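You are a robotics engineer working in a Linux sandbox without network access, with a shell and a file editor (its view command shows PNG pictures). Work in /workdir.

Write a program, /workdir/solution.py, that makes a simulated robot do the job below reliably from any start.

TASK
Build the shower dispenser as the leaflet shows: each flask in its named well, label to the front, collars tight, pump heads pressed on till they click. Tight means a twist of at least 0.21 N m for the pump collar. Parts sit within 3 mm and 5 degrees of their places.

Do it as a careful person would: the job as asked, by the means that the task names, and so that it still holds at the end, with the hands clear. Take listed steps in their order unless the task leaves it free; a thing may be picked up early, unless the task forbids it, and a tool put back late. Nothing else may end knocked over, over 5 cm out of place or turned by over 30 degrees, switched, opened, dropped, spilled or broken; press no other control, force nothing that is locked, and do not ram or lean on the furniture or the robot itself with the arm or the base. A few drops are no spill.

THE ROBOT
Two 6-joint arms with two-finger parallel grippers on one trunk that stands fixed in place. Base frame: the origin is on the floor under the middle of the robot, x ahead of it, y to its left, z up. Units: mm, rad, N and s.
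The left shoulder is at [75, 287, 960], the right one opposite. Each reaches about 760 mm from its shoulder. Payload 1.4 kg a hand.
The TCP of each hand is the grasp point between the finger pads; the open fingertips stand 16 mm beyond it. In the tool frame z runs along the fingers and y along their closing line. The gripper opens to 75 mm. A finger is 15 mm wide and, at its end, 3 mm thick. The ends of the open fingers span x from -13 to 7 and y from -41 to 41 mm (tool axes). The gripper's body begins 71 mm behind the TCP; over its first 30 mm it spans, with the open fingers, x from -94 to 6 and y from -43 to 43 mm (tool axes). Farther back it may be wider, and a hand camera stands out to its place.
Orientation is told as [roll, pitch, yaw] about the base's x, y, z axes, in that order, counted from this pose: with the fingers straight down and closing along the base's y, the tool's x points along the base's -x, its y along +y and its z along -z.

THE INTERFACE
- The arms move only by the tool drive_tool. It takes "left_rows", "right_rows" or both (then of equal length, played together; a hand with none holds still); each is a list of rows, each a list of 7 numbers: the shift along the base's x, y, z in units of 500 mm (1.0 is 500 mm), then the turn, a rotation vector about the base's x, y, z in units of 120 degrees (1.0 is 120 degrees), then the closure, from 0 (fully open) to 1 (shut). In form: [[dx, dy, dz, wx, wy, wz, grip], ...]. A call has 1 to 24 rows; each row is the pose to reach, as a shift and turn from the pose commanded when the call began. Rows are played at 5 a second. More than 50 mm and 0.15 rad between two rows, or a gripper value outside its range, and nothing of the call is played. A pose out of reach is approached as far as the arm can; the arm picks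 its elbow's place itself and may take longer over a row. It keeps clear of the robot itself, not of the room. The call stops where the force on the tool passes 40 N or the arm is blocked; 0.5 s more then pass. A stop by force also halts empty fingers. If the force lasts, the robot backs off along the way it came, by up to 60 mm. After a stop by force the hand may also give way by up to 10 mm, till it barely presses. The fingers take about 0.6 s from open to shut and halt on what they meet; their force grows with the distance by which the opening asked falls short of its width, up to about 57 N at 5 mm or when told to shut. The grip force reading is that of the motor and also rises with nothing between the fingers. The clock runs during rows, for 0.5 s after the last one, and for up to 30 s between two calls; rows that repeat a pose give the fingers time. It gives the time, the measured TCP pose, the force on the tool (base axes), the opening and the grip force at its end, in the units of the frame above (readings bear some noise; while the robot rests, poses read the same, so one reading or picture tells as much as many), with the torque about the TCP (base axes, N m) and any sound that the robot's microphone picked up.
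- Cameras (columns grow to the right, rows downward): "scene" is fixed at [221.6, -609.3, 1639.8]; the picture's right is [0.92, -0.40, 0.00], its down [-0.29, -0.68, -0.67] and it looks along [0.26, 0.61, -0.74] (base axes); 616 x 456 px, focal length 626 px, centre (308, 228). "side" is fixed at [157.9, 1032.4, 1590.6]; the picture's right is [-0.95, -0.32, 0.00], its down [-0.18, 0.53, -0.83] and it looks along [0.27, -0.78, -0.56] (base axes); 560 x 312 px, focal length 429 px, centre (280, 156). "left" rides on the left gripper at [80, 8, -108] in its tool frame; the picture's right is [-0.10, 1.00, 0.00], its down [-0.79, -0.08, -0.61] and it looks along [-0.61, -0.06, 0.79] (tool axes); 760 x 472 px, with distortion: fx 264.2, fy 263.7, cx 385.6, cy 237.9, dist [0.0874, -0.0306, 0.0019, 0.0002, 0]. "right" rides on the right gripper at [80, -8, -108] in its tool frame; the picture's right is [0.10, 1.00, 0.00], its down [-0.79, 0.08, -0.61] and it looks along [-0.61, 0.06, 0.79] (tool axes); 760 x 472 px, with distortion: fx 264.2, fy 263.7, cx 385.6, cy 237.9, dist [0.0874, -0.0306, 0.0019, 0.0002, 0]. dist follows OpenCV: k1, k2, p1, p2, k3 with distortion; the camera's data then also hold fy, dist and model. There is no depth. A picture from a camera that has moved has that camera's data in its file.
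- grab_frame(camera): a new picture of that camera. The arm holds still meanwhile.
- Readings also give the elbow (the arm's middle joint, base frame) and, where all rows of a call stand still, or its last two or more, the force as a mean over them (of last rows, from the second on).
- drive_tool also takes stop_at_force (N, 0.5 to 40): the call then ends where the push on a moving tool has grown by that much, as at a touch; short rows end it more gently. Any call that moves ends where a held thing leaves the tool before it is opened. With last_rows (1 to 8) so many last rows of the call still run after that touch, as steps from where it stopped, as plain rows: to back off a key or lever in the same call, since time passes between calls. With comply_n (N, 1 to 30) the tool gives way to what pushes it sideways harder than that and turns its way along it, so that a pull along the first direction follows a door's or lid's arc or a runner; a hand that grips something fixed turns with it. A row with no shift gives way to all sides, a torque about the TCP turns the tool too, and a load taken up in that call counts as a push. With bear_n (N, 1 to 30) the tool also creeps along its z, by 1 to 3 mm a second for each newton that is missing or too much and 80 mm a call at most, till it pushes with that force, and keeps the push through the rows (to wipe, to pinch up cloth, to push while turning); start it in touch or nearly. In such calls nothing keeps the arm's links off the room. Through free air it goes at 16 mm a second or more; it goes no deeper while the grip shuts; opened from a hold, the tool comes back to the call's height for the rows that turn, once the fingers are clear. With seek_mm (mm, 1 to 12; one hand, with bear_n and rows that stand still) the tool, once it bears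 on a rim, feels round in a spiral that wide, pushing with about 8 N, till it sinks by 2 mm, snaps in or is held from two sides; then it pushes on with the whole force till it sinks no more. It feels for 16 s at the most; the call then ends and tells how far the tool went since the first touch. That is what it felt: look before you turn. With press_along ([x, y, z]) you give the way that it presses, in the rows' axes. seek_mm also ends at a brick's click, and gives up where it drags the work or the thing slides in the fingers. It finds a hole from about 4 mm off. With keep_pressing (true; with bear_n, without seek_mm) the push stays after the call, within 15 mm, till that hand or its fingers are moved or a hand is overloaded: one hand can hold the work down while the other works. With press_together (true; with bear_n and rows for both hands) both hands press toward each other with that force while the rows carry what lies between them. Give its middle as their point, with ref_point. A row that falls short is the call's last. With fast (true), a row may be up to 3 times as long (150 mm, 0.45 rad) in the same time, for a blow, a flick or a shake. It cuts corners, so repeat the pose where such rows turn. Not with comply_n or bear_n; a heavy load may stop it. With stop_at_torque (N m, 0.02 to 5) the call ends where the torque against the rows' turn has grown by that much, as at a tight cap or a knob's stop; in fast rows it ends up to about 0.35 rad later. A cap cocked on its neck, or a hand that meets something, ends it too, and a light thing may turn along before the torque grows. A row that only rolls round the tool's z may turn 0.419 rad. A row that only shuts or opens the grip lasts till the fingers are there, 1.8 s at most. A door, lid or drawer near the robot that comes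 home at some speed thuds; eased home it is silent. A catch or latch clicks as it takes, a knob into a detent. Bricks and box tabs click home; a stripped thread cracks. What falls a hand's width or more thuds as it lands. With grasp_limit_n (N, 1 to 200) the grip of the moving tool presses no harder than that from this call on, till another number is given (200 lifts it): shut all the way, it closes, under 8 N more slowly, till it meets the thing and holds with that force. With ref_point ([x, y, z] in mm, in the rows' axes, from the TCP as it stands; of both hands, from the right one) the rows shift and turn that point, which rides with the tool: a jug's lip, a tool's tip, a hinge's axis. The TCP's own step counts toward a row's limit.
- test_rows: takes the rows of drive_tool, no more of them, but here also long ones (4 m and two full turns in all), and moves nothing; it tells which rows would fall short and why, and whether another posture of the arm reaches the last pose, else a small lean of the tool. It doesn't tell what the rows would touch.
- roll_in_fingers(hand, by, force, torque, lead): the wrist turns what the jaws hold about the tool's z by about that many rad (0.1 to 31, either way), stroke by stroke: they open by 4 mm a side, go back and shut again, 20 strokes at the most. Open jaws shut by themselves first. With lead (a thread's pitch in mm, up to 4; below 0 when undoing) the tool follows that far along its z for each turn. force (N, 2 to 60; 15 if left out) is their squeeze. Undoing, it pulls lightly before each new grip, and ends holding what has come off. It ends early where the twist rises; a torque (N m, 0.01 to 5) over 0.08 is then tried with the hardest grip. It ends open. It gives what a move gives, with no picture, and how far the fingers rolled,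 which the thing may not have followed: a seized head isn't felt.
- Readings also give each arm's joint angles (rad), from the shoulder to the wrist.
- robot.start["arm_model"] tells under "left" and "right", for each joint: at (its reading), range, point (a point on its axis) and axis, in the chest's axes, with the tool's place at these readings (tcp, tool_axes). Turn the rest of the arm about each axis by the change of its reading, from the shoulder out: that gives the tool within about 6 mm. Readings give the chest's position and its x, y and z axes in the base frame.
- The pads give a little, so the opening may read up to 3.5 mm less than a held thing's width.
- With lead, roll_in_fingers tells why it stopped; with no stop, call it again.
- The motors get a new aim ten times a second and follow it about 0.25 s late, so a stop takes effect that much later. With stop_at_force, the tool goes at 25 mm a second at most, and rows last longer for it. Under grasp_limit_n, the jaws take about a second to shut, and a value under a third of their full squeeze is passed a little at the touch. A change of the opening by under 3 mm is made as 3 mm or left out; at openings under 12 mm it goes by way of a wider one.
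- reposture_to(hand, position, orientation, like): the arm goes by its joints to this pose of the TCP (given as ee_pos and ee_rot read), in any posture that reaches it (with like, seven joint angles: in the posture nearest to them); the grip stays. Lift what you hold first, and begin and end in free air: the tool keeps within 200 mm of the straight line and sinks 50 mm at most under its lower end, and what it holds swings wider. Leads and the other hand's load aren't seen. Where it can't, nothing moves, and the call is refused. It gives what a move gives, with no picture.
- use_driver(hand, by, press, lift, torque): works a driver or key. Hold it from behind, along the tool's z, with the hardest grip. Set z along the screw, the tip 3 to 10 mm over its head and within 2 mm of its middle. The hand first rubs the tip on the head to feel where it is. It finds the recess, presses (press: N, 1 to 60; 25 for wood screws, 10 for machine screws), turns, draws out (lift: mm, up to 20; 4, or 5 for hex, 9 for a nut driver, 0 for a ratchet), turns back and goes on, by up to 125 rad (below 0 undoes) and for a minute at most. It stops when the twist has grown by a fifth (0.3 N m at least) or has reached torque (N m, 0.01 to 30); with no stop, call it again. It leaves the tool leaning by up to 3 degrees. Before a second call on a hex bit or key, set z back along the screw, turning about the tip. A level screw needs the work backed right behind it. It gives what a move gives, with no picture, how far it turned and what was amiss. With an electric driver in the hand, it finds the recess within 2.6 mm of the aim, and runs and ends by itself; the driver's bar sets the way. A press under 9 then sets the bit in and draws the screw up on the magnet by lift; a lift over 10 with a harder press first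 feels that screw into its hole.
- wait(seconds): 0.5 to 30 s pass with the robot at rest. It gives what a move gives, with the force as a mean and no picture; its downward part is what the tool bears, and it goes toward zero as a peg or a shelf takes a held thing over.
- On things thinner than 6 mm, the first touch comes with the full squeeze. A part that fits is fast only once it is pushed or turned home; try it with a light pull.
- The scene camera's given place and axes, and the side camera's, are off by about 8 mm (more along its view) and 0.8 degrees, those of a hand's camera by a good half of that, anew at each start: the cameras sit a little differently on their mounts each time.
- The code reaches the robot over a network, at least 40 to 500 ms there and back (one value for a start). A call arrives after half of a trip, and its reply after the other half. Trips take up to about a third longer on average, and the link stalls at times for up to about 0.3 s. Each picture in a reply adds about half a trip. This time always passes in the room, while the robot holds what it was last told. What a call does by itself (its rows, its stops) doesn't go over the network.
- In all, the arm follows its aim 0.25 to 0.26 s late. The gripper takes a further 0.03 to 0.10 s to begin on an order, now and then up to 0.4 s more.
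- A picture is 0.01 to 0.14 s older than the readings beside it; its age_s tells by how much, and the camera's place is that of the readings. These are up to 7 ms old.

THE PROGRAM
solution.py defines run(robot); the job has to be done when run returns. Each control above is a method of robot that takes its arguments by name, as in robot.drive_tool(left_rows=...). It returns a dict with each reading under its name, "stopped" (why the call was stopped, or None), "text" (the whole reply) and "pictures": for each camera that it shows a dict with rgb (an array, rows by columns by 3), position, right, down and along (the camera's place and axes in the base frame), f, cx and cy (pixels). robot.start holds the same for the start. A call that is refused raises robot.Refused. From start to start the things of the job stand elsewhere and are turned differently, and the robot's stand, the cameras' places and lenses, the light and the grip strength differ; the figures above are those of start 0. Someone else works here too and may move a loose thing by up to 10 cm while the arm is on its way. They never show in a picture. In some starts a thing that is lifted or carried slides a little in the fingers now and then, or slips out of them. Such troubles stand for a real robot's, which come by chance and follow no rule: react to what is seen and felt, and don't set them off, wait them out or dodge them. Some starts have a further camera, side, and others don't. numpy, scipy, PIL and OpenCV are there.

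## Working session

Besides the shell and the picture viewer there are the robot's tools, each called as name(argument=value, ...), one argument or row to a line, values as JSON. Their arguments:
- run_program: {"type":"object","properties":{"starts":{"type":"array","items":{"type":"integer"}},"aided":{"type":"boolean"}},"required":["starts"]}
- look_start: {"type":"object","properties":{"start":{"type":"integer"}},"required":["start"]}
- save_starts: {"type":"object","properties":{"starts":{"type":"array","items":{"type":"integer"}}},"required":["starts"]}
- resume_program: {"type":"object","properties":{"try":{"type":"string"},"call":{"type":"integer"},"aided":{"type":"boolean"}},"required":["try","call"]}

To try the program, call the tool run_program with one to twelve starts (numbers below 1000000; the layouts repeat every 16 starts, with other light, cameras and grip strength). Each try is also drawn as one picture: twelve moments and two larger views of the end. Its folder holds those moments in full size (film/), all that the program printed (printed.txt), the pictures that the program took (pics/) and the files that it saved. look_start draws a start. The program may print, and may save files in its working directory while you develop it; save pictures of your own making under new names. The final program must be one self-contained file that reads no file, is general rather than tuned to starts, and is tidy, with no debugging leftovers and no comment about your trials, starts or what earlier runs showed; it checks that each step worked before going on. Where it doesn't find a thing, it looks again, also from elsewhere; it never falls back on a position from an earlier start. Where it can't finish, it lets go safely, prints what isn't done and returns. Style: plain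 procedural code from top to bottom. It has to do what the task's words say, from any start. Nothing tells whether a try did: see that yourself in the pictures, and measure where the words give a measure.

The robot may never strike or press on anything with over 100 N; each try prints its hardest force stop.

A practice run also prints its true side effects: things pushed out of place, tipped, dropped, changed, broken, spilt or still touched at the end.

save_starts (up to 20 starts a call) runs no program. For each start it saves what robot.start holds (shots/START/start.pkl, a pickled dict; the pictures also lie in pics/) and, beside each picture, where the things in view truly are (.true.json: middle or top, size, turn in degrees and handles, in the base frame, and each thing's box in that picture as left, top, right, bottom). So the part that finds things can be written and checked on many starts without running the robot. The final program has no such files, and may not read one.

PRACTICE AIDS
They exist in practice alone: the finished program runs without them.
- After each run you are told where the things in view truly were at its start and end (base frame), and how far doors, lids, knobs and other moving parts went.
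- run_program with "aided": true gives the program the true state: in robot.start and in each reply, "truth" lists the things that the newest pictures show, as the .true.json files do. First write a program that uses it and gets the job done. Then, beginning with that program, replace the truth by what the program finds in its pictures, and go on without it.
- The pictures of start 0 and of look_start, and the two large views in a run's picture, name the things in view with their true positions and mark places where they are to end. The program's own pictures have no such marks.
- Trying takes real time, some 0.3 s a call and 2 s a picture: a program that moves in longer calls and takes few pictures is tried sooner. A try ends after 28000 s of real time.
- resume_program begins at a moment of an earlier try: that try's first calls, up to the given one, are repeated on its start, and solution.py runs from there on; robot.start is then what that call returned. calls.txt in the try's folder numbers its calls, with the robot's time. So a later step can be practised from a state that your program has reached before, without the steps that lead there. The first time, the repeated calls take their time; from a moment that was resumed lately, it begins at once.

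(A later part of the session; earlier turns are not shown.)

```bash
cd /workdir && cat dev/build.py && cat dev/src/10_shapes.py dev/src/15_dev.py dev/src/20_arm.py
```

```text
import glob,sys,os
def build(final=False,extra=None):
    out=''
    for f in sorted(glob.glob('/workdir/dev/src/*.py')):
        if final and 'dev' in os.path.basename(f): continue
        out+=''.join(l for l in open(f) if not(final and l.rstrip().endswith('#DEV')))
    if extra: out+='\n'+open(extra).read()
    return out
if __name__=='__main__':
    a=sys.argv[1:]
    open('/workdir/solution.py','w').write(build(a==['final'],a[0] if a and a!=['final'] else None))
"""Builds the shower dispenser in the leaflet's order: flasks, pump stems, collars, pump heads.

The parts and the kit board are found by fitting their outlines to the edges in the pictures.
Each picture of the board also corrects a model of the arms' and cameras' errors, so that poses
can be given in the board's frame: origin in the middle of its top, x to the back, y to the left.
The wells lie beyond the reach of an upright hand, so the hands work leaning forward.
Lengths are in mm, angles in degrees unless noted, and poses are 4 x 4 matrices.
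"""
import itertools

import cv2
import numpy as np
from scipy import ndimage
from scipy.spatial import ConvexHull
from scipy.spatial.transform import Rotation

inv = np.linalg.inv
norm = np.linalg.norm
UP = np.array([0.0, 0.0, 1.0])
HANDS = {"left": 1, "right": -1}
OTHER = {"left": "right", "right": "left"}

# What the program knows at the moment: the robot, its last readings, the calibration, the parts.
S = {}


# ---------------------------------------------------------------- poses

def unit(v):
    return v / np.maximum(norm(v, axis=-1, keepdims=True), 1e-9)


def wrap(angle):
    return (angle + 180) % 360 - 180


def turn(vector):
    """Rotation matrix of a rotation vector."""
    return cv2.Rodrigues(np.radians(np.array(vector, float)))[0]


def turn_vector(R):
    return np.degrees(Rotation.from_matrix(R).as_rotvec())


def frame(R, position):
    T = np.eye(4)
    T[:3, :3], T[:3, 3] = R, position
    return T


def at(x, y, z=0.0, yaw=0.0):
    return frame(turn([0, 0, yaw]), [x, y, z])


def from_six(x):
    """Pose from a shift and a rotation vector."""
    return frame(turn(x[3:]), x[:3])


def to_six(T):
    return np.r_[T[:3, 3], turn_vector(T[:3, :3])]


def about(point, vector):
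    """The motion that turns by a rotation vector about a point."""
    R = turn(vector)
    return frame(R, point - R @ point)


def apply(T, points):
    return np.asarray(points, float) @ T[:3, :3].T + T[:3, 3]


def raised(T, height):
    return at(0, 0, height) @ T


def yaw_of(T):
    return np.degrees(np.arctan2(-T[0, 1], T[1, 1]))


def tilt_of(T):
    return np.degrees(np.arccos(np.clip(T[2, 2], -1, 1)))


def apart(A, B):
    """Distance and angle between two poses."""
    return norm(A[:3, 3] - B[:3, 3]), norm(turn_vector(A[:3, :3] @ B[:3, :3].T))


def between(A, B, step=35.0, angle=7.0):
    """Evenly spaced poses on the straight way from A to B, without A."""
    shift, rotation = B[:3, 3] - A[:3, 3], turn_vector(B[:3, :3] @ A[:3, :3].T)
    count = int(max(norm(shift) / step, norm(rotation) / angle)) + 1
    return [frame(turn(rotation * k / count) @ A[:3, :3], A[:3, 3] + shift * k / count)
            for k in range(1, count + 1)]


def hand_pose(position, heading, lean):
    """Tool pose with level jaws whose fingers lean from straight down toward the heading."""
    return frame(turn([0, 0, heading]) @ turn([0, 180 - lean, 0]), position)


# ---------------------------------------------------------------- shapes
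# A shape is a list of convex pieces and a list of lines drawn on them. A part's origin is the
# middle of its foot, and its front (label, spout) faces its -x.

def piece(points):
    """A convex solid: its planes, its edges and the two faces at each edge."""
    points = np.array(points, float)
    hull = ConvexHull(points)
    pairs = [(i, j, np.delete(hull.simplices[i], k))
             for i, row in enumerate(hull.neighbors) for k, j in enumerate(row) if i < j]
    return {"planes": np.unique(hull.equations.round(4), axis=0),
            "edges": np.array([points[ends] for _, _, ends in pairs]),
            "faces": np.array([hull.equations[[i, j]] for i, j, _ in pairs]),
            "points": points}


def block(centre, half):
    return piece(np.array(centre) + np.array(list(itertools.product((-1, 1), repeat=3))) * half)


def ring(radius, z, square=0.0):
    """A level circle; with square, a square with rounded corners."""
    angles = np.radians(np.arange(7.5, 360, 15))
    way = np.stack([np.cos(angles), np.sin(angles), 0 * angles], 1)
    return way * radius * 1.004 + np.sign(way) * square + z * UP


def lathe(*sections):
    return piece(np.vstack([ring(*section) for section in sections]))


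def tube(a, b, radius):
    """A rod between two points (x, z) of the plane y = 0."""
    way = np.subtract(b, a)
    T = frame(turn([0, np.degrees(np.arctan2(*way)), 0]), [a[0], 0, a[1]])
    return piece(apply(T, np.vstack([ring(radius, -0.6), ring(radius, norm(way) + 0.6)])))


def rectangle(centre, u, v):
    return np.array(centre) + np.array([[-1, -1], [1, -1], [1, 1], [-1, 1]]) @ np.array([u, v], float)


def drawn(corners, facing, inside):
    """A closed line on a face; inside is 1 where that is the brighter side, -1 darker, 0 unknown."""
    return {"edges": np.stack([corners, np.roll(corners, -1, 0)], 1), "middle": corners.mean(0),
            "facing": np.array(facing, float), "inside": inside}


BOARD_HEIGHT = 752.0
BOARD_HALF = np.array([110.0, 360.0])
TABLE_MIDDLE, TABLE_Z = 550.0, -12.0
WELL_X, WELL_FLOOR, HOLDER_TOP = -40.0, 8.0, 40.0
WELL_Y = {"shampoo": 80.0, "conditioner": 0.0, "shower gel": -80.0}
RACK_PLACE, RACK_HOLES, RACK_FLOOR = (-9.5, -190.0), (-68.3, 0.0, 68.3), 2.0
FLASK_TOP, STEM_FLANGE, STEM_TOP = 118.0, 95.0, 128.0
THREAD_START, THREAD_END, THREAD_PITCH = 119.0, 110.0, 3.0
SPOUT = [(-10, 22.6), (-27.5, 22.6), (-32.1, 21.5), (-33.7, 16.7)]
PEG = np.vstack([ring(3.2, 0), ring(3.2, 10.3)])
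FRONT = (-1, 0, 0)

SHAPES = {
    "holder": {
        "pieces": [block((-42, 0, 20), (38, 122, 20))],
        "lines": [drawn(rectangle((0, 0, 0), (106.7, 0, 0), (0, 356.7, 0)), UP, -1)] + [
            line for y in WELL_Y.values() for line in (
                drawn(rectangle((-80.65, y, 22.1), (0, 33.3, 0), (0, 0, 8.4)), FRONT, 1),
                drawn(rectangle((-73.35, y, 40.6), (4.8, 0, 0), (0, 25.2, 0)), UP, 1),
                drawn(rectangle((WELL_X, y, HOLDER_TOP), (25.5, 0, 0), (0, 25.5, 0)), UP, -1))],
        "inside": 0, "spacing": 6.0},
    "rack": {
        "pieces": [block((0, 0, 20), (86, 15, 20))] + [piece(PEG + [x + 15, -130.5, 0]) for x in RACK_HOLES],
        "lines": [], "inside": 0, "spacing": 6.0},
    "trunk": {"pieces": [block((55, 0, 775), (157, 420, 100))]},
    "flask": {
        "pieces": [lathe((4.5, 0, 18.5), (6, 3, 18.5), (6, 93.8, 18.5), (5.4, 99.2, 17), (12, 101.3)),
                   lathe((12.5, 100), (12.5, FLASK_TOP))],
        "lines": [drawn(ring(8.2, FLASK_TOP), UP, -1)],
        "inside": 0, "spacing": 3.5, "width": 49.0, "height": FLASK_TOP},
    "stem": {
        "pieces": [lathe((3, 0), (3, 66)), lathe((3, 65), (7.75, 73.5), (7.75, STEM_FLANGE)),
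                   lathe((12.25, STEM_FLANGE), (12.25, 98.4)), lathe((6.4, 98.4), (6.4, 114)),
                   lathe((3.95, 114), (3.95, STEM_TOP))],
        "lines": [], "inside": 0, "spacing": 2.5, "width": 12.6, "height": STEM_TOP},
    "collar": {
        "pieces": [lathe((17, 0), (17, 22))],
        "lines": [drawn(ring(6.75, 22), UP, -1), drawn(ring(16.9, 22), UP, 0),
                  drawn(ring(13.5, 0), -UP, -1), drawn(ring(16.9, 0), -UP, 0)],
        "inside": 0, "spacing": 2.0, "width": 34.0, "height": 22.0},
    "head": {
        "pieces": [lathe((8.8, 0), (8.8, 17)), lathe((13.7, 17), (13.7, 27.25), (12, 29))]
        + [tube(a, b, 3.2) for a, b in zip(SPOUT, SPOUT[1:])],
        "lines": [], "inside": -1, "spacing": 2.0, "width": 28.0, "height": 29.0},
}

# One finger in the tool frame, y counted from its pad: sections as (z, far x, thickness), and the
# lines of its outline in the hand's own camera as (from, to, side on which the background lies).
FINGER_NEAR_X = 7.4
FINGER_SECTIONS = np.array([(16, -2, 2.4), (-13, -28, 7.3), (-42, -59, 19), (-54, -95, 24), (-71, -95, 24)])
FINGER_OUTLINE = [((7.4, 2.8, 11.8), (7.35, 6.75, -10.0), 1), ((7.47, 8.7, -17.2), (7.73, 18.15, -40.4), 1),
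                  ((-8.0, 0.02, 8.7), (-16.4, 0.13, -0.15), -1), ((-19.8, 0.32, -3.9), (-47.4, 2.2, -34.5), -1)]
FINGER_PIECES = {side: [piece([(x, side * y, z) for z, far, thick in FINGER_SECTIONS[k:k + 2]
                               for x in (far - 1, FINGER_NEAR_X + 1) for y in (-0.3, thick + 1)])
                        for k in range(4)] for side in (1, -1)}
PALM_PIECES = [block((-44, 0, -81), (51, 46, 21)), block((-44, 0, -175), (36, 36, 75))]
LINK_PIECE = block((0, 0, 130), (42, 42, 175))
CAMERA_PIECE = block((0, 0, -16), (14, 14, 14))
GROUND_PIECES = [block((0, 0, -20), (*BOARD_HALF, 20)), block((200, 0, TABLE_Z - 50), (480, 900, 50))]
import pickle, time, os, copy, re
np.set_printoptions(precision=2, suppress=True, linewidth=200)
DEV = {"n": 0, "calls": 0, "truth": None, "log": None, "t0": time.time(), "fits": [], "views": {}}
def log(*a):
    if DEV["log"] is None: DEV["log"] = open(DEV.get("path", "log.txt"), "w")
    print(f'[{DEV["calls"]}|{time.time()-DEV["t0"]:.0f}s]', *[round(float(x), 2) if isinstance(x, (float, np.floating)) else x for x in a], file=DEV["log"], flush=True)
def note(what, *a):
    if what == "cal":
        view, widen, x, match = a
        log("  cal", view["camera"], "pic", view.get("n"), widen, x.round(1), match)
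    if what == "fit" and not DEV.get("quiet"):
        kind, T, x, match, views, ignore, spread = a
        T2 = T @ from_six(x)
        for v in views: DEV["views"][v.get("n")] = {k: x for k, x in v.items() if k not in ("rgb", "image", "maps")}
        DEV["fits"].append(dict(kind=kind, T0=T, T=T2, views=[v.get("n") for v in views], spread=spread, others=[{"kind": p["kind"], "pose": pose_of(p)} for p in parts_but(ignore)], call=DEV["calls"], match=match, held=any(p is q for p in ignore for q in S["held"].values())))
        log("  fit#%d" % (len(DEV["fits"]) - 1), kind, [v.get("n") for v in views], "dx", x.round(1), "->", np.r_[T2[:3, 3], np.degrees(T2[:2, 2]), yaw_of(T2)].round(1), match)
def true_parts(word):
    """true poses in the estimated board frame"""
    out = []
    for t in DEV["truth"] or []:
        if word in t["name"]:
            B = DEV.get("B", board_pose(S["errors"]))
            out.append((apply(inv(B), t["centre"]).round(1).tolist(), round(float(wrap(t["yaw"] + 90 - yaw_of(B))), 1), t["tilt"]))
    return out
class Spy:
    def __init__(self, robot):
        self.robot, self.start, self.Refused = robot, robot.start, robot.Refused
        os.makedirs("p", exist_ok=True); self.rec = []; self.keep("start", {}, robot.start)
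    def keep(self, name, kw, r):
        if r.get("truth"): DEV["truth"] = r["truth"]
        for t in r.get("truth") or []:
            if t["name"] == "dispenser kit board": DEV["B"] = at(*t["centre"][:2], 752, t["yaw"] + 90)
        for c, p in r.get("pictures", {}).items():
            p["n"] = DEV["n"]; DEV["n"] += 1
            cv2.imwrite("p/%03d.webp" % p["n"], p["rgb"][:, :, ::-1], [cv2.IMWRITE_WEBP_QUALITY, 101])
        self.rec.append((name, kw, {**r, "pictures": {c: {k: v for k, v in p.items() if k != "rgb"} for c, p in r.get("pictures", {}).items()}}))
    def __getattr__(self, name):
        def call(**kw):
            r = getattr(self.robot, name)(**kw); DEV["calls"] += 1; self.keep(name, kw, r)
            if name not in ("drive_tool", "wait") and r["text"] != "taken": log("TEXT", r["text"][-300:])
            if name in ("drive_tool", "wait"):
                extra = [l for l in r["text"].split("\n") if not l.startswith(("clock", "left_", "right_", "chest")) and "joints allow" not in l]
                extra += [l for l in r["text"].split("\n") if l.startswith(("left_", "right_")) and not re.match(r"\w+_(ee_|wrist_f|mean f|ft_t|width|grasp_f|joint a|elbow)", l)]
                for h in HANDS:
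                    if h + "_rows" in kw:
                        rows = np.array(kw[h + "_rows"]); R = frame(Rotation.from_euler("xyz", r[h + "_ee_rot"]).as_matrix() @ np.diag([-1.0, 1.0, -1.0]), r[h + "_ee_pos"]); T = true_pose(h, R, S["errors"])
                        A = S["aim"][h]; lag = R[:3, 3] - A[:3, 3] - rows[-1, :3] * 500; lr = turn_vector(R[:3, :3] @ (turn(rows[-1, 3:6] * 120) @ A[:3, :3]).T)
                        log("   ", h[0], len(rows), "at", T[:3, 3].round(1), "az %.1f ln %.1f" % (yaw_of(T), 180 - tilt_of(T)), "lag", np.r_[lag, lr[2]].round(1), "F", r[h + "_wrist_force"], "Tz", r[h + "_ft_torque"][2], "w", r[h + "_width"], round(r[h + "_grasp_force"]), r["stopped"] or "", extra or "")
            return r
        return call
    def save(self):
        pickle.dump(self.rec, open("rec.pkl", "wb")); pickle.dump((DEV["fits"], DEV["views"]), open("fits.pkl", "wb"))
def checkpoint(name):
    log("CHECKPOINT", name, "call", DEV["calls"])
    if isinstance(S["robot"], Spy):
        pickle.dump(({k: v for k, v in S.items() if k != "robot"}, DEV["calls"]), open("cp_%d.pkl" % DEV["calls"], "wb")); S["robot"].save()
def restore(robot, path):
    state, DEV["calls"] = pickle.load(open(path, "rb")); S.update(state); S["robot"] = robot


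# ---------------------------------------------------------------- the arms and their errors

UPPER_ARM, FOREARM, WRIST_LINK = 264.0, 252.2, 74.0
WRIST_IN_TOOL = np.array([-44.0, 0.0, -166.3])
LINK_MASSES = np.array([1.5, 1.0, 0.45, 0.4, 0.75])
FLASK_MASS = 0.1
JOINT_GIVE = np.array([0.22, 0.145, 0.41, 4.3, 4.1, 4.8])  # degrees per N m


def posture(hand, tool):
    """Joint points and axes for a tool pose in the base frame, and the room left to the arm's limits."""
    foot = S["feet"][hand]
    wrist, fingers = apply(tool, WRIST_IN_TOOL), tool[:3, 2]
    out = unit((wrist - foot) * [1, 1, 0])
    across = np.array([-out[1], out[0], 0.0])
    pitch = np.arctan2(fingers @ out, -fingers[2])
    shoulder = foot + 20 * out
    knuckle = wrist - WRIST_LINK * (out * np.sin(pitch) - UP * np.cos(pitch))
    span = norm(knuckle - shoulder)
    bend = np.arccos(np.clip((span ** 2 - UPPER_ARM ** 2 - FOREARM ** 2) / (2 * UPPER_ARM * FOREARM), -1, 1))
    lift = (np.arctan2((knuckle - shoulder) @ out, knuckle[2] - shoulder[2])
            - np.arctan2(FOREARM * np.sin(bend), UPPER_ARM + FOREARM * np.cos(bend)))
    elbow = shoulder + UPPER_ARM * (out * np.sin(lift) + UP * np.cos(lift))
    swing_axis = out * np.cos(pitch) + UP * np.sin(pitch)
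    wrist_pitch = np.pi - pitch - lift - bend - 0.24
    roll = np.arctan2(swing_axis @ tool[:3, 1], -swing_axis @ tool[:3, 0])
    angles = min(1.535 - abs(wrist_pitch), 2.059 - abs(roll), 1.3 - abs(np.arcsin(fingers @ across)), 2.7 - bend)
    points = np.array([foot, shoulder, elbow, knuckle, wrist, wrist + 35 * fingers])
    axes = np.array([UP, across, across, across, swing_axis, fingers])
    return points, axes, min(UPPER_ARM + FOREARM - span, 200 * angles)


def read_pose(hand):
    """The tool's pose as the motors tell it, in the base frame."""
    R = Rotation.from_euler("xyz", S["reading"][hand + "_ee_rot"]).as_matrix()
    return frame(R @ np.diag([-1.0, 1.0, -1.0]), S["reading"][hand + "_ee_pos"])


def given_pose(picture):
    axes = np.array([picture["right"], picture["down"], picture["along"]]).T
    return frame(Rotation.from_matrix(axes).as_matrix(), picture["position"])


REST_SPREAD = np.array([0.8, 0.8, 0.8, 0.2, 0.2, 0.2])


def start_calibration():
    """Sets up the unknowns: the board's pose, the cameras' mounts, the joints' offsets and sag."""
    start = S["robot"].start
    S["feet"] = {hand: np.array([*start["arm_model"][hand]["point"][0][:2], start["chest position"][2]])
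                 for hand in HANDS}
    unknowns = {"board": ([TABLE_MIDDLE, 0, BOARD_HEIGHT, 0], [20, 20, 2, 2])}
    S["mounts"] = {}
    for camera, picture in start["pictures"].items():
        if camera in HANDS:
            S["mounts"][camera] = inv(read_pose(camera)) @ given_pose(picture)
            unknowns["mount", camera] = ([0] * 6, [4.5] * 3 + [0.4] * 3)
            unknowns["offset", camera] = ([0] * 6, [1.2, 1.2, 2, 2, 2, 2])
            unknowns["sag", camera] = ([0, 0.07, 0.3, 0.8, 0.8, 0], [0, 0.04, 0.12, 0.3, 0.4, 0])
            unknowns["rest", camera] = ([0] * 6, REST_SPREAD)
        else:
            S["mounts"][camera] = given_pose(picture)
            unknowns["mount", camera] = ([0] * 6, [8, 8, 14] + [0.8] * 3)
    ends = np.cumsum([len(mean) for mean, _ in unknowns.values()])
    S["slots"] = {key: slice(end - len(unknowns[key][0]), end) for key, end in zip(unknowns, ends)}
    S["errors"] = np.concatenate([mean for mean, _ in unknowns.values()]).astype(float)
    S["doubt"] = np.diag(np.concatenate([spread for _, spread in unknowns.values()]) ** 2)
    S["first doubt"] = np.zeros_like(S["doubt"])
    for key, slot in S["slots"].items():
        if key[0] == "rest":
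            S["first doubt"][slot, slot] = 25 * S["doubt"][slot, slot]
    S["looked from"] = {hand: read_pose(hand) for hand in HANDS}


def board_pose(errors):
    return at(*errors[S["slots"]["board"]])


def true_pose(hand, tool, errors):
    """Where the tool is on the board when the motors read this pose."""
    points, axes, _ = posture(hand, tool)
    held = S["held"][hand]
    masses = np.r_[LINK_MASSES, FLASK_MASS if held and held["kind"] == "flask" else 0]
    centres = np.vstack([(points[1:-1] + points[2:]) / 2, points[-1] + 35 * axes[-1], tool[:3, 3]])
    offset, sag = errors[S["slots"]["offset", hand]], errors[S["slots"]["sag", hand]]
    T = tool @ from_six(errors[S["slots"]["rest", hand]])
    for j in range(5, -1, -1):
        lever = masses[max(j - 1, 0):] @ (centres[max(j - 1, 0):] - points[j])
        torque = 9.81e-3 * (lever[0] * axes[j, 1] - lever[1] * axes[j, 0])
        T = about(points[j], axes[j] * (offset[j] + sag[j] * torque)) @ T
    return inv(board_pose(errors)) @ T


def tool_pose(hand):
    return true_pose(hand, read_pose(hand), S["errors"])


def pose_to_read(hand, T, rounds=3):
    """The reading at which the tool is at pose T on the board."""
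    tool = board_pose(S["errors"]) @ T
    for _ in range(rounds):
        tool = tool @ inv(true_pose(hand, tool, S["errors"])) @ T
    return tool


def foot_of(hand):
    return apply(inv(board_pose(S["errors"])), S["feet"][hand])


def bearing_to(hand, point):
    """The heading in which an arm reaches out to a point."""
    out = point - foot_of(hand)
    return np.degrees(np.arctan2(out[1], out[0]))


def askew(hand, T):
    return wrap(yaw_of(T) - bearing_to(hand, T[:3, 3]))


def aim_for_force(hand, tool, force):
    """The aim at which the soft arm, held at this reading, exerts a force given in the board's axes."""
    points, axes, _ = posture(hand, tool)
    torques = (np.cross(tool[:3, 3] - points, board_pose(S["errors"])[:3, :3] @ force) * axes).sum(1) / 1000
    for j in range(5, -1, -1):
        tool = about(points[j], axes[j] * torques[j] * JOINT_GIVE[j]) @ tool
    return tool


def mount_pose(camera, errors):
    return S["mounts"][camera] @ from_six(errors[S["slots"]["mount", camera]])


def camera_pose(camera, errors):
    carrier = true_pose(camera, read_pose(camera), errors) if camera in HANDS else inv(board_pose(errors))
    return carrier @ mount_pose(camera, errors)


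def opening(hand):
    return S["reading"][hand + "_width"]


def pose_of(part):
    """A part's pose on the board; that of a held part is kept in the tool's frame."""
    for hand in HANDS:
        if S["held"][hand] is part:
            return tool_pose(hand) @ part["pose"]
    return part["pose"]


def set_pose(part, T):
    for hand in HANDS:
        if S["held"][hand] is part:
            T = inv(tool_pose(hand)) @ T
    part["pose"] = T


def parts_but(ignore):
    return [part for part in S["parts"] if not any(part is other for other in ignore)]


def placed(pieces, T):
    """The planes of convex pieces that stand at pose T."""
    back = inv(T)
    return [one["planes"] @ back for one in pieces]


def arm_solids(hand):
    """The solids of an arm and its hand, which may hide things from a camera."""
    T, (points, axes, _) = tool_pose(hand), posture(hand, read_pose(hand))
    solids = placed(PALM_PIECES, T) + placed([CAMERA_PIECE], T @ mount_pose(hand, S["errors"]))
    for side, pieces in FINGER_PIECES.items():
        solids += placed(pieces, T @ at(0, side * opening(hand) / 2))
    for j in 1, 2:
        along = unit(points[j + 1] - points[j])
        link = frame(np.column_stack([np.cross(axes[j], along), axes[j], along]), points[j])
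        solids += placed([LINK_PIECE], inv(board_pose(S["errors"])) @ link)
    return solids
```

```bash
cd /workdir && cat dev/src/30_see.py
```

```text
# ---------------------------------------------------------------- fitting shapes to pictures
# A view is a picture with its camera's pose and the arms' solids at that moment. A mark is a
# point on an edge of a shape: rows of (point, next point along the edge, next point across it
# toward the brighter side, 1 if that side is known).

def project(view, points):
    X = (points - view["pose"][:3, 3]) @ view["pose"][:3, :3]
    depth = np.maximum(X[..., 2], 1.0)
    x, y = X[..., 0] / depth, X[..., 1] / depth
    k1, k2, p1, p2, k3 = view.get("dist", np.zeros(5))
    r = np.minimum(x * x + y * y, 3.0)
    gain = 1 + r * (k1 + r * (k2 + r * k3))
    u = view["f"] * (x * gain + 2 * p1 * x * y + p2 * (r + 2 * x * x)) + view["cx"] - 0.5
    v = view.get("fy", view["f"]) * (y * gain + p1 * (r + 2 * y * y) + 2 * p2 * x * y) + view["cy"] - 0.5
    return np.stack([u, v], -1)


def sample(view, pixels):
    """Colours at a two-dimensional array of pixel places."""
    pixels = pixels.astype(np.float32)
    return cv2.remap(view["image"], pixels[..., 0], pixels[..., 1], cv2.INTER_LINEAR,
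                     borderMode=cv2.BORDER_REPLICATE)


def crossed(points, eye, solids, behind=False):
    """Which lines of sight meet a solid in front of their point (with behind: or beyond it)."""
    hit = np.zeros(len(points), bool)
    for planes in solids:
        here, there = points @ planes[:, :3].T + planes[:, 3], planes[:, :3] @ eye + planes[:, 3]
        if not behind and ((here > 0).all(0) & (there > 0)).any():
            continue
        slope = np.where(abs(there - here) < 1e-9, 1e-9, there - here)
        enter = np.where(slope < 0, -here / slope, -9.0 if behind else 0.0).max(1, initial=-9.0 if behind else 0.0)
        hit |= enter < np.where(slope > 0, -here / slope, 1.0).min(1, initial=1.0)
    return hit


def in_sight(view, points, ignore=()):
    """Which points lie in the picture and are hidden by no hand and no part."""
    eye, pixels = view["pose"][:3, 3], project(view, points)
    inside = ((pixels > 3) & (pixels < np.array(view["image"].shape[1::-1]) - 4)).all(1)
    inside &= (points - eye) @ view["pose"][:3, 2] > 25
    solids = list(view["arms"])
    for part in parts_but(ignore):
        solids += placed(SHAPES[part["kind"]]["pieces"], pose_of(part))
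    inside[inside] = ~crossed(points[inside] + 1.5 * unit(eye - points[inside]), eye, solids)
    return inside


def marks_along(edges, middle, eye, spacing, inside):
    way = edges[:, 1] - edges[:, 0]
    ray = unit(edges.mean(1) - eye)
    lengths = norm(way - ray * (way * ray).sum(1, keepdims=True), axis=1)
    ends = np.cumsum(lengths)
    steps = np.arange(spacing / 2, lengths.sum(), spacing)
    k = np.searchsorted(ends, steps)
    points = edges[k, 1] - way[k] * ((ends[k] - steps) / lengths[k])[:, None]
    across = 0.5 * unit(middle - points) * (inside or -1)
    return np.column_stack([points, points + 0.5 * unit(way[k]), points + across, np.full(len(k), abs(inside))])


def moved_marks(T, marks):
    return np.column_stack([apply(T, marks[:, :9].reshape(-1, 3)).reshape(-1, 9), marks[:, 9]])


def shape_marks(kind, T, view):
    """Marks, in the shape's own frame, on the outline and the lines that it shows at pose T."""
    shape, eye = SHAPES[kind], apply(inv(T), view["pose"][:3, 3])
    found = []
    for one in shape["pieces"]:
        lit = one["faces"] @ np.r_[eye, 1] > 0
        middle = one["points"].mean(0)
        marks = marks_along(one["edges"][lit[:, 0] != lit[:, 1]], middle, eye, shape["spacing"], shape["inside"])
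        outward = unit(np.cross(marks[:, 3:6] - marks[:, :3], marks[:, :3] - eye))
        outward *= np.sign(((marks[:, :3] - middle) * outward).sum(1, keepdims=True))
        others = [other["planes"] for other in shape["pieces"] if other is not one]
        found.append(marks[~crossed(marks[:, :3] + 0.7 * outward, eye, others, behind=True)])
    for line in shape["lines"]:
        if unit(eye - line["middle"]) @ line["facing"] > 0.2:
            found.append(marks_along(line["edges"], line["middle"], eye, shape["spacing"], line["inside"]))
    return np.vstack(found)


def seen_marks(kind, T, view, ignore=()):
    marks = shape_marks(kind, T, view)
    return marks[in_sight(view, apply(T, marks[:, :3]), ignore)]


def marks_in_picture(view, T, marks):
    """Pixel places of marks and the edges' normals there."""
    pixels = project(view, apply(T, marks[:, :9].reshape(-1, 3, 3)))
    normals = unit(pixels[:, 1] - pixels[:, 0])[:, ::-1] * [-1, 1]
    flip = ((pixels[:, 2] - pixels[:, 0]) * normals).sum(1) < 0
    return pixels[:, 0], np.where(flip[:, None], -normals, normals)


def edge_maps(view, spread):
    """How much edge lies within spread pixels, for 16 signed and 8 unsigned directions."""
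    if spread not in view["maps"]:
        image = cv2.GaussianBlur(view["image"], (0, 0), 0.8)
        gx, gy = cv2.Sobel(image, -1, 1, 0) / 8, cv2.Sobel(image, -1, 0, 1) / 8
        channel = (gx * gx + gy * gy).argmax(2)[..., None]
        gx, gy = (np.take_along_axis(g, channel, 2)[..., 0] for g in (gx, gy))
        size = np.hypot(gx, gy) + 1e-6
        strength = size ** 2 / (size ** 2 + (2 + 0.03 * image.max(2)) ** 2)
        maps = []
        for angle in np.arange(16, dtype=np.float32) * np.pi / 8:
            one = strength * cv2.pow(np.maximum(gx * np.cos(angle) + gy * np.sin(angle), 0) / size, 12)
            maps.append(cv2.dilate(one, np.ones((spread + 1, spread + 1)))[::spread // 2, ::spread // 2])
        maps += [np.maximum(maps[k], maps[k + 8]) for k in range(8)]
        maps = [cv2.GaussianBlur(one, (0, 0), 1.0) - 0.6 * cv2.blur(one, (13, 13)) for one in maps]
        view["maps"][spread] = np.pad(np.array(maps, np.float16), ((0, 0), (1, 1), (1, 1)))
    return view["maps"][spread]


def edge_score(view, pixels, normals, signed, spread):
    """Sum of the edge under each set of marks; pixels has one row of places for each set."""
    maps = edge_maps(view, spread)
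    way = np.round(np.arctan2(normals[:, 1], normals[:, 0]) * 8 / np.pi).astype(int) % 16
    cells = (pixels / (spread // 2) + 1.5).astype(int)
    return maps[np.where(signed > 0, way, 16 + way % 8), np.clip(cells[..., 1], 0, maps.shape[1] - 1),
                np.clip(cells[..., 0], 0, maps.shape[2] - 1)].sum(-1, dtype=np.float32)


def edges_across(view, pixels, normals, signed):
    """Places and strengths of the picture's edges on a short line across each mark."""
    steps = np.arange(-7, 7.1, 0.5)
    line = pixels[:, None] + steps[:, None] * normals[:, None]
    along = normals[:, None, ::-1] * [-1, 1]
    colours = sum(sample(view, line + k * along) for k in (-1.5, -0.5, 0.5, 1.5)) / 4
    slope = 2 * ndimage.gaussian_filter1d(colours, 1.2, axis=1, order=1)
    size = np.sqrt((slope ** 2).mean(2)) * ((signed[:, None] == 0) | (slope @ [2, 1, 0] > 0))
    strength = size ** 2 / (size ** 2 + (1.5 + 0.015 * colours.max(2).mean(1, keepdims=True)) ** 2)
    strength *= np.sqrt(size / (ndimage.maximum_filter1d(size, 11, axis=1) + 1e-6))
    before, here, after = size[:, 2:-4], size[:, 3:-3], size[:, 4:-2]
    places = steps[3:-3] + 0.25 * np.clip((before - after) / np.minimum(before - 2 * here + after, -1e-6), -1, 1)
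    return places, strength[:, 3:-3] * ((here >= before) & (here > after))


def pixel_rates(view, T, marks):
    """How the marks move in the picture as the shape shifts and turns in its own frame."""
    pixels = [project(view, apply(T @ from_six(0.01 * x), marks[:, :3])) for x in np.eye(7, 6, -1)]
    return np.stack(pixels[1:], -1) * 100 - pixels[0][..., None] * 100


def guesses(sights, T, doubt):
    """Searches the range of doubt for deviations from pose T at which the marks lie on edges."""
    values, vectors = np.linalg.eigh(doubt)
    root = vectors * np.sqrt(np.maximum(values, 0))
    samples = []
    for view, marks in sights:
        marks = marks[::len(marks) // 200 + 1]
        samples.append((view, *marks_in_picture(view, T, marks), marks[:, 9], pixel_rates(view, T, marks) @ root))
    across = np.vstack([np.einsum("ni,nik->nk", normals, rates) for _, _, normals, _, rates in samples])
    values, ways = np.linalg.eigh(across.T @ across / len(across))
    reach = np.sqrt(np.maximum(values, 1e-9))

    def score(trials, spread):
        total = sum(edge_score(view, pixels + np.tensordot(trials, rates, (-1, -1)), normals, signed, spread)
                    for view, pixels, normals, signed, rates in samples)
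        return total / len(across) - 0.002 * (trials ** 2).sum(-1)

    best = 1.2 * S["random"].normal(size=(3000 if reach.max() > 5 else 600, 6))
    for spread in [size for size in (8, 4) if size < 1.5 * reach.max()] + [2]:
        best = best[np.argsort(-score(best, spread))[:5 * spread]]
        for shrink in (1.0, 1.4, 1.8, 2.2):
            sizes = np.minimum(0.5, 0.5 * spread / reach / shrink)
            trials = best[:, None] + (S["random"].normal(size=(len(best), 25, 6)) * sizes) @ ways.T
            trials[:, 0] = best
            best = trials[np.arange(len(best)), score(trials, spread).argmax(1)]
    return best[np.argsort(-score(best, 2))[:3]] @ root.T


def snap_to_edges(sights, T, x, doubt, slacks):
    """Refines the deviation x from pose T. Gives it, its certainty, and how well each mark fits."""
    prior = inv(doubt)
    for slack in slacks:
        pose, rates, places, strengths = T @ from_six(x), [], [], []
        for view, marks in sights:
            pixels, normals = marks_in_picture(view, pose, marks)
            rates.append(np.einsum("ni,nik->nk", normals, pixel_rates(view, pose, marks)))
            found = edges_across(view, pixels, normals, marks[:, 9])
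            places.append(found[0])
            strengths.append(found[1])
        rates, places, strengths = np.vstack(rates), np.vstack(places), np.vstack(strengths)
        step, rows = np.zeros(6), np.arange(len(rates))
        for _ in range(4):
            weights = strengths / (1 + ((places - (rates @ step)[:, None]) / slack) ** 2) ** 2
            nearest = weights.argmax(1)
            weights = weights[rows, nearest]
            certainty = (rates.T * weights) @ rates + prior
            step = np.linalg.solve(certainty, (rates.T * weights) @ places[rows, nearest] - prior @ x)
        x = to_six(from_six(x) @ from_six(step))
    return x, certainty, weights


def fit(marks_at, T, views, doubt):
    """Fits a shape that is expected at pose T to the views; marks_at(pose, view) gives its marks.

    Gives the deviation in the shape's frame, the doubt left and the share of marks that lie on edges.
    """
    def sights_at(pose):
        return [(view, marks) for view in views for marks in [marks_at(pose, view)] if len(marks) >= 12]

    sights = sights_at(T)
    if not sights:
        return np.zeros(6), doubt, 0.0
    results = [snap_to_edges(sights, T, x, doubt, (2.0, 1.3, 0.9)) for x in [np.zeros(6), *guesses(sights, T, doubt)]]
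    x = max(results, key=lambda result: result[2].sum() - 0.3 * result[0] @ inv(doubt) @ result[0])[0]
    x, certainty, weights = snap_to_edges(sights_at(T @ from_six(x)) or sights, T, x, doubt, (1.3, 0.9, 0.7))
    return x, inv(certainty), weights.sum() / (len(weights) + 10)


def fit_part(kind, T, views, spread, ignore=()):
    """The pose near T at which a part fits the views best, and how well it fits.

    spread gives the likely deviations in the part's frame: six numbers, or rows of such.
    """
    spread = np.diag(spread) if np.ndim(spread) == 1 else spread
    x, _, match = fit(lambda pose, view: seen_marks(kind, pose, view, ignore), T, views, spread.T @ spread)
    note("fit", kind, T, x, match, views, ignore, spread)  #DEV
    return T @ from_six(x), match


def calibrate(view, pose_for, marks_at, least):
    """Corrects the calibration from a fixed shape in the view; pose_for(errors) is the camera's pose."""
    for widen in (0.0, 0.0, 1.0, 0.0):
        pose = view["pose"] = pose_for(S["errors"])
        rates = np.array([to_six(pose @ inv(pose_for(S["errors"] + 1e-3 * step))) * 1e3
                          for step in np.eye(len(S["errors"]))]).T
        prior = S["doubt"] + widen * S["first doubt"]
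        doubt = rates @ prior @ rates.T
        x, left, match = fit(marks_at, np.eye(4), [view], doubt)
        note("cal", view, widen, to_six(inv(pose) @ inv(from_six(x)) @ pose), match)  #DEV
        if match < least:
            continue
        gain = prior @ rates.T @ inv(doubt)
        S["errors"], S["doubt"] = S["errors"] + gain @ x, prior
        if norm(x[3:]) < 1.0:
            S["doubt"] = prior - gain @ (doubt - left) @ gain.T
            view["pose"] = pose_for(S["errors"])
            return True
    view["pose"] = pose_for(S["errors"])
    return False


def new_view(camera, picture):
    return {**picture, "camera": camera, "image": picture["rgb"].astype(np.float32), "maps": {}, "arms": []}


def find_fingers(view):
    """Finds from the open fingers' outline how a hand's camera sits on its mount."""
    hand, marks = view["camera"], []
    for (a, b, outside), side in itertools.product(FINGER_OUTLINE, (1, -1)):
        points = (np.linspace(a, b, 16) + [0, opening(hand) / 2, 0]) * [1, side, 1]
        marks.append(np.column_stack([points, points + 0.5 * unit(points[-1] - points[0]),
                                      points + [0, 0.5 * side * outside, 0], np.ones(16)]))
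    calibrate(view, lambda errors: mount_pose(hand, errors), lambda *_: np.vstack(marks), 0.5)


def locate(view):
    """Finds the camera's pose from the board, the holder and the rack."""
    camera = view["camera"]
    if camera in HANDS:
        # What the arm's model leaves unexplained fades as the arm moves away from its last picture.
        distance, angle = apart(read_pose(camera), S["looked from"][camera])
        S["looked from"][camera] = read_pose(camera)
        keep, rest = np.exp(-0.03 - distance / 200 - angle / 50), S["slots"]["rest", camera]
        S["errors"][rest] *= keep
        S["doubt"][rest] *= keep
        S["doubt"][:, rest] *= keep
        S["doubt"][rest, rest] += (1 - keep ** 2) * np.diag(REST_SPREAD ** 2)

    def kit_marks(pose, _):
        view["arms"] = arm_solids("left") + arm_solids("right")
        return np.vstack([moved_marks(part["pose"], seen_marks(part["kind"], part["pose"], view))
                          for part in (S["holder"], S["rack"])])

    view["located"] = calibrate(view, lambda errors: camera_pose(camera, errors), kit_marks, 0.45)
    view["arms"] = arm_solids("left") + arm_solids("right")
    return view


def look(camera):
    return locate(new_view(camera, S["robot"].grab_frame(camera=camera)["pictures"][camera]))


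def scan(kind, views, poses, reach, step, spread, ignore=()):
    """Slides the shape around each of the poses. Gives (score, pose) of each one's best place, best first."""
    line = np.arange(-reach, reach + 0.1, step)
    shifts = np.array([(x, y, 0) for x in line for y in line])
    results = []
    for T in poses:
        total, count = np.zeros(len(shifts)), 40
        for view in views:
            marks = seen_marks(kind, T, view, ignore)
            if len(marks):
                normals = marks_in_picture(view, T, marks)[1]
                pixels = project(view, apply(T, marks[:, :3]) + shifts[:, None])
                total += edge_score(view, pixels, normals, marks[:, 9], spread)
                count += len(marks)
        results.append((total.max() / count, at(*shifts[total.argmax()]) @ T))
    return sorted(results, key=lambda result: -result[0])


def find_board(view):
    """Searches a view for the board, anywhere on the table in front of the robot. Tells whether it is there."""
    board, before = S["slots"]["board"], (S["errors"].copy(), S["doubt"].copy())
    view["pose"] = camera_pose(view["camera"], S["errors"])
    poses = [at(0, y, 0, yaw) for y in (-170, 170) for yaw in np.arange(-30, 31, 2)]
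    T = board_pose(S["errors"]) @ scan("holder", [view], poses, 170, 10, 8, S["parts"])[0][1]
    S["errors"][board] = [*T[:3, 3], yaw_of(T)]
    if not locate(view)["located"]:
        S["errors"], S["doubt"] = before
    return view["located"]
```

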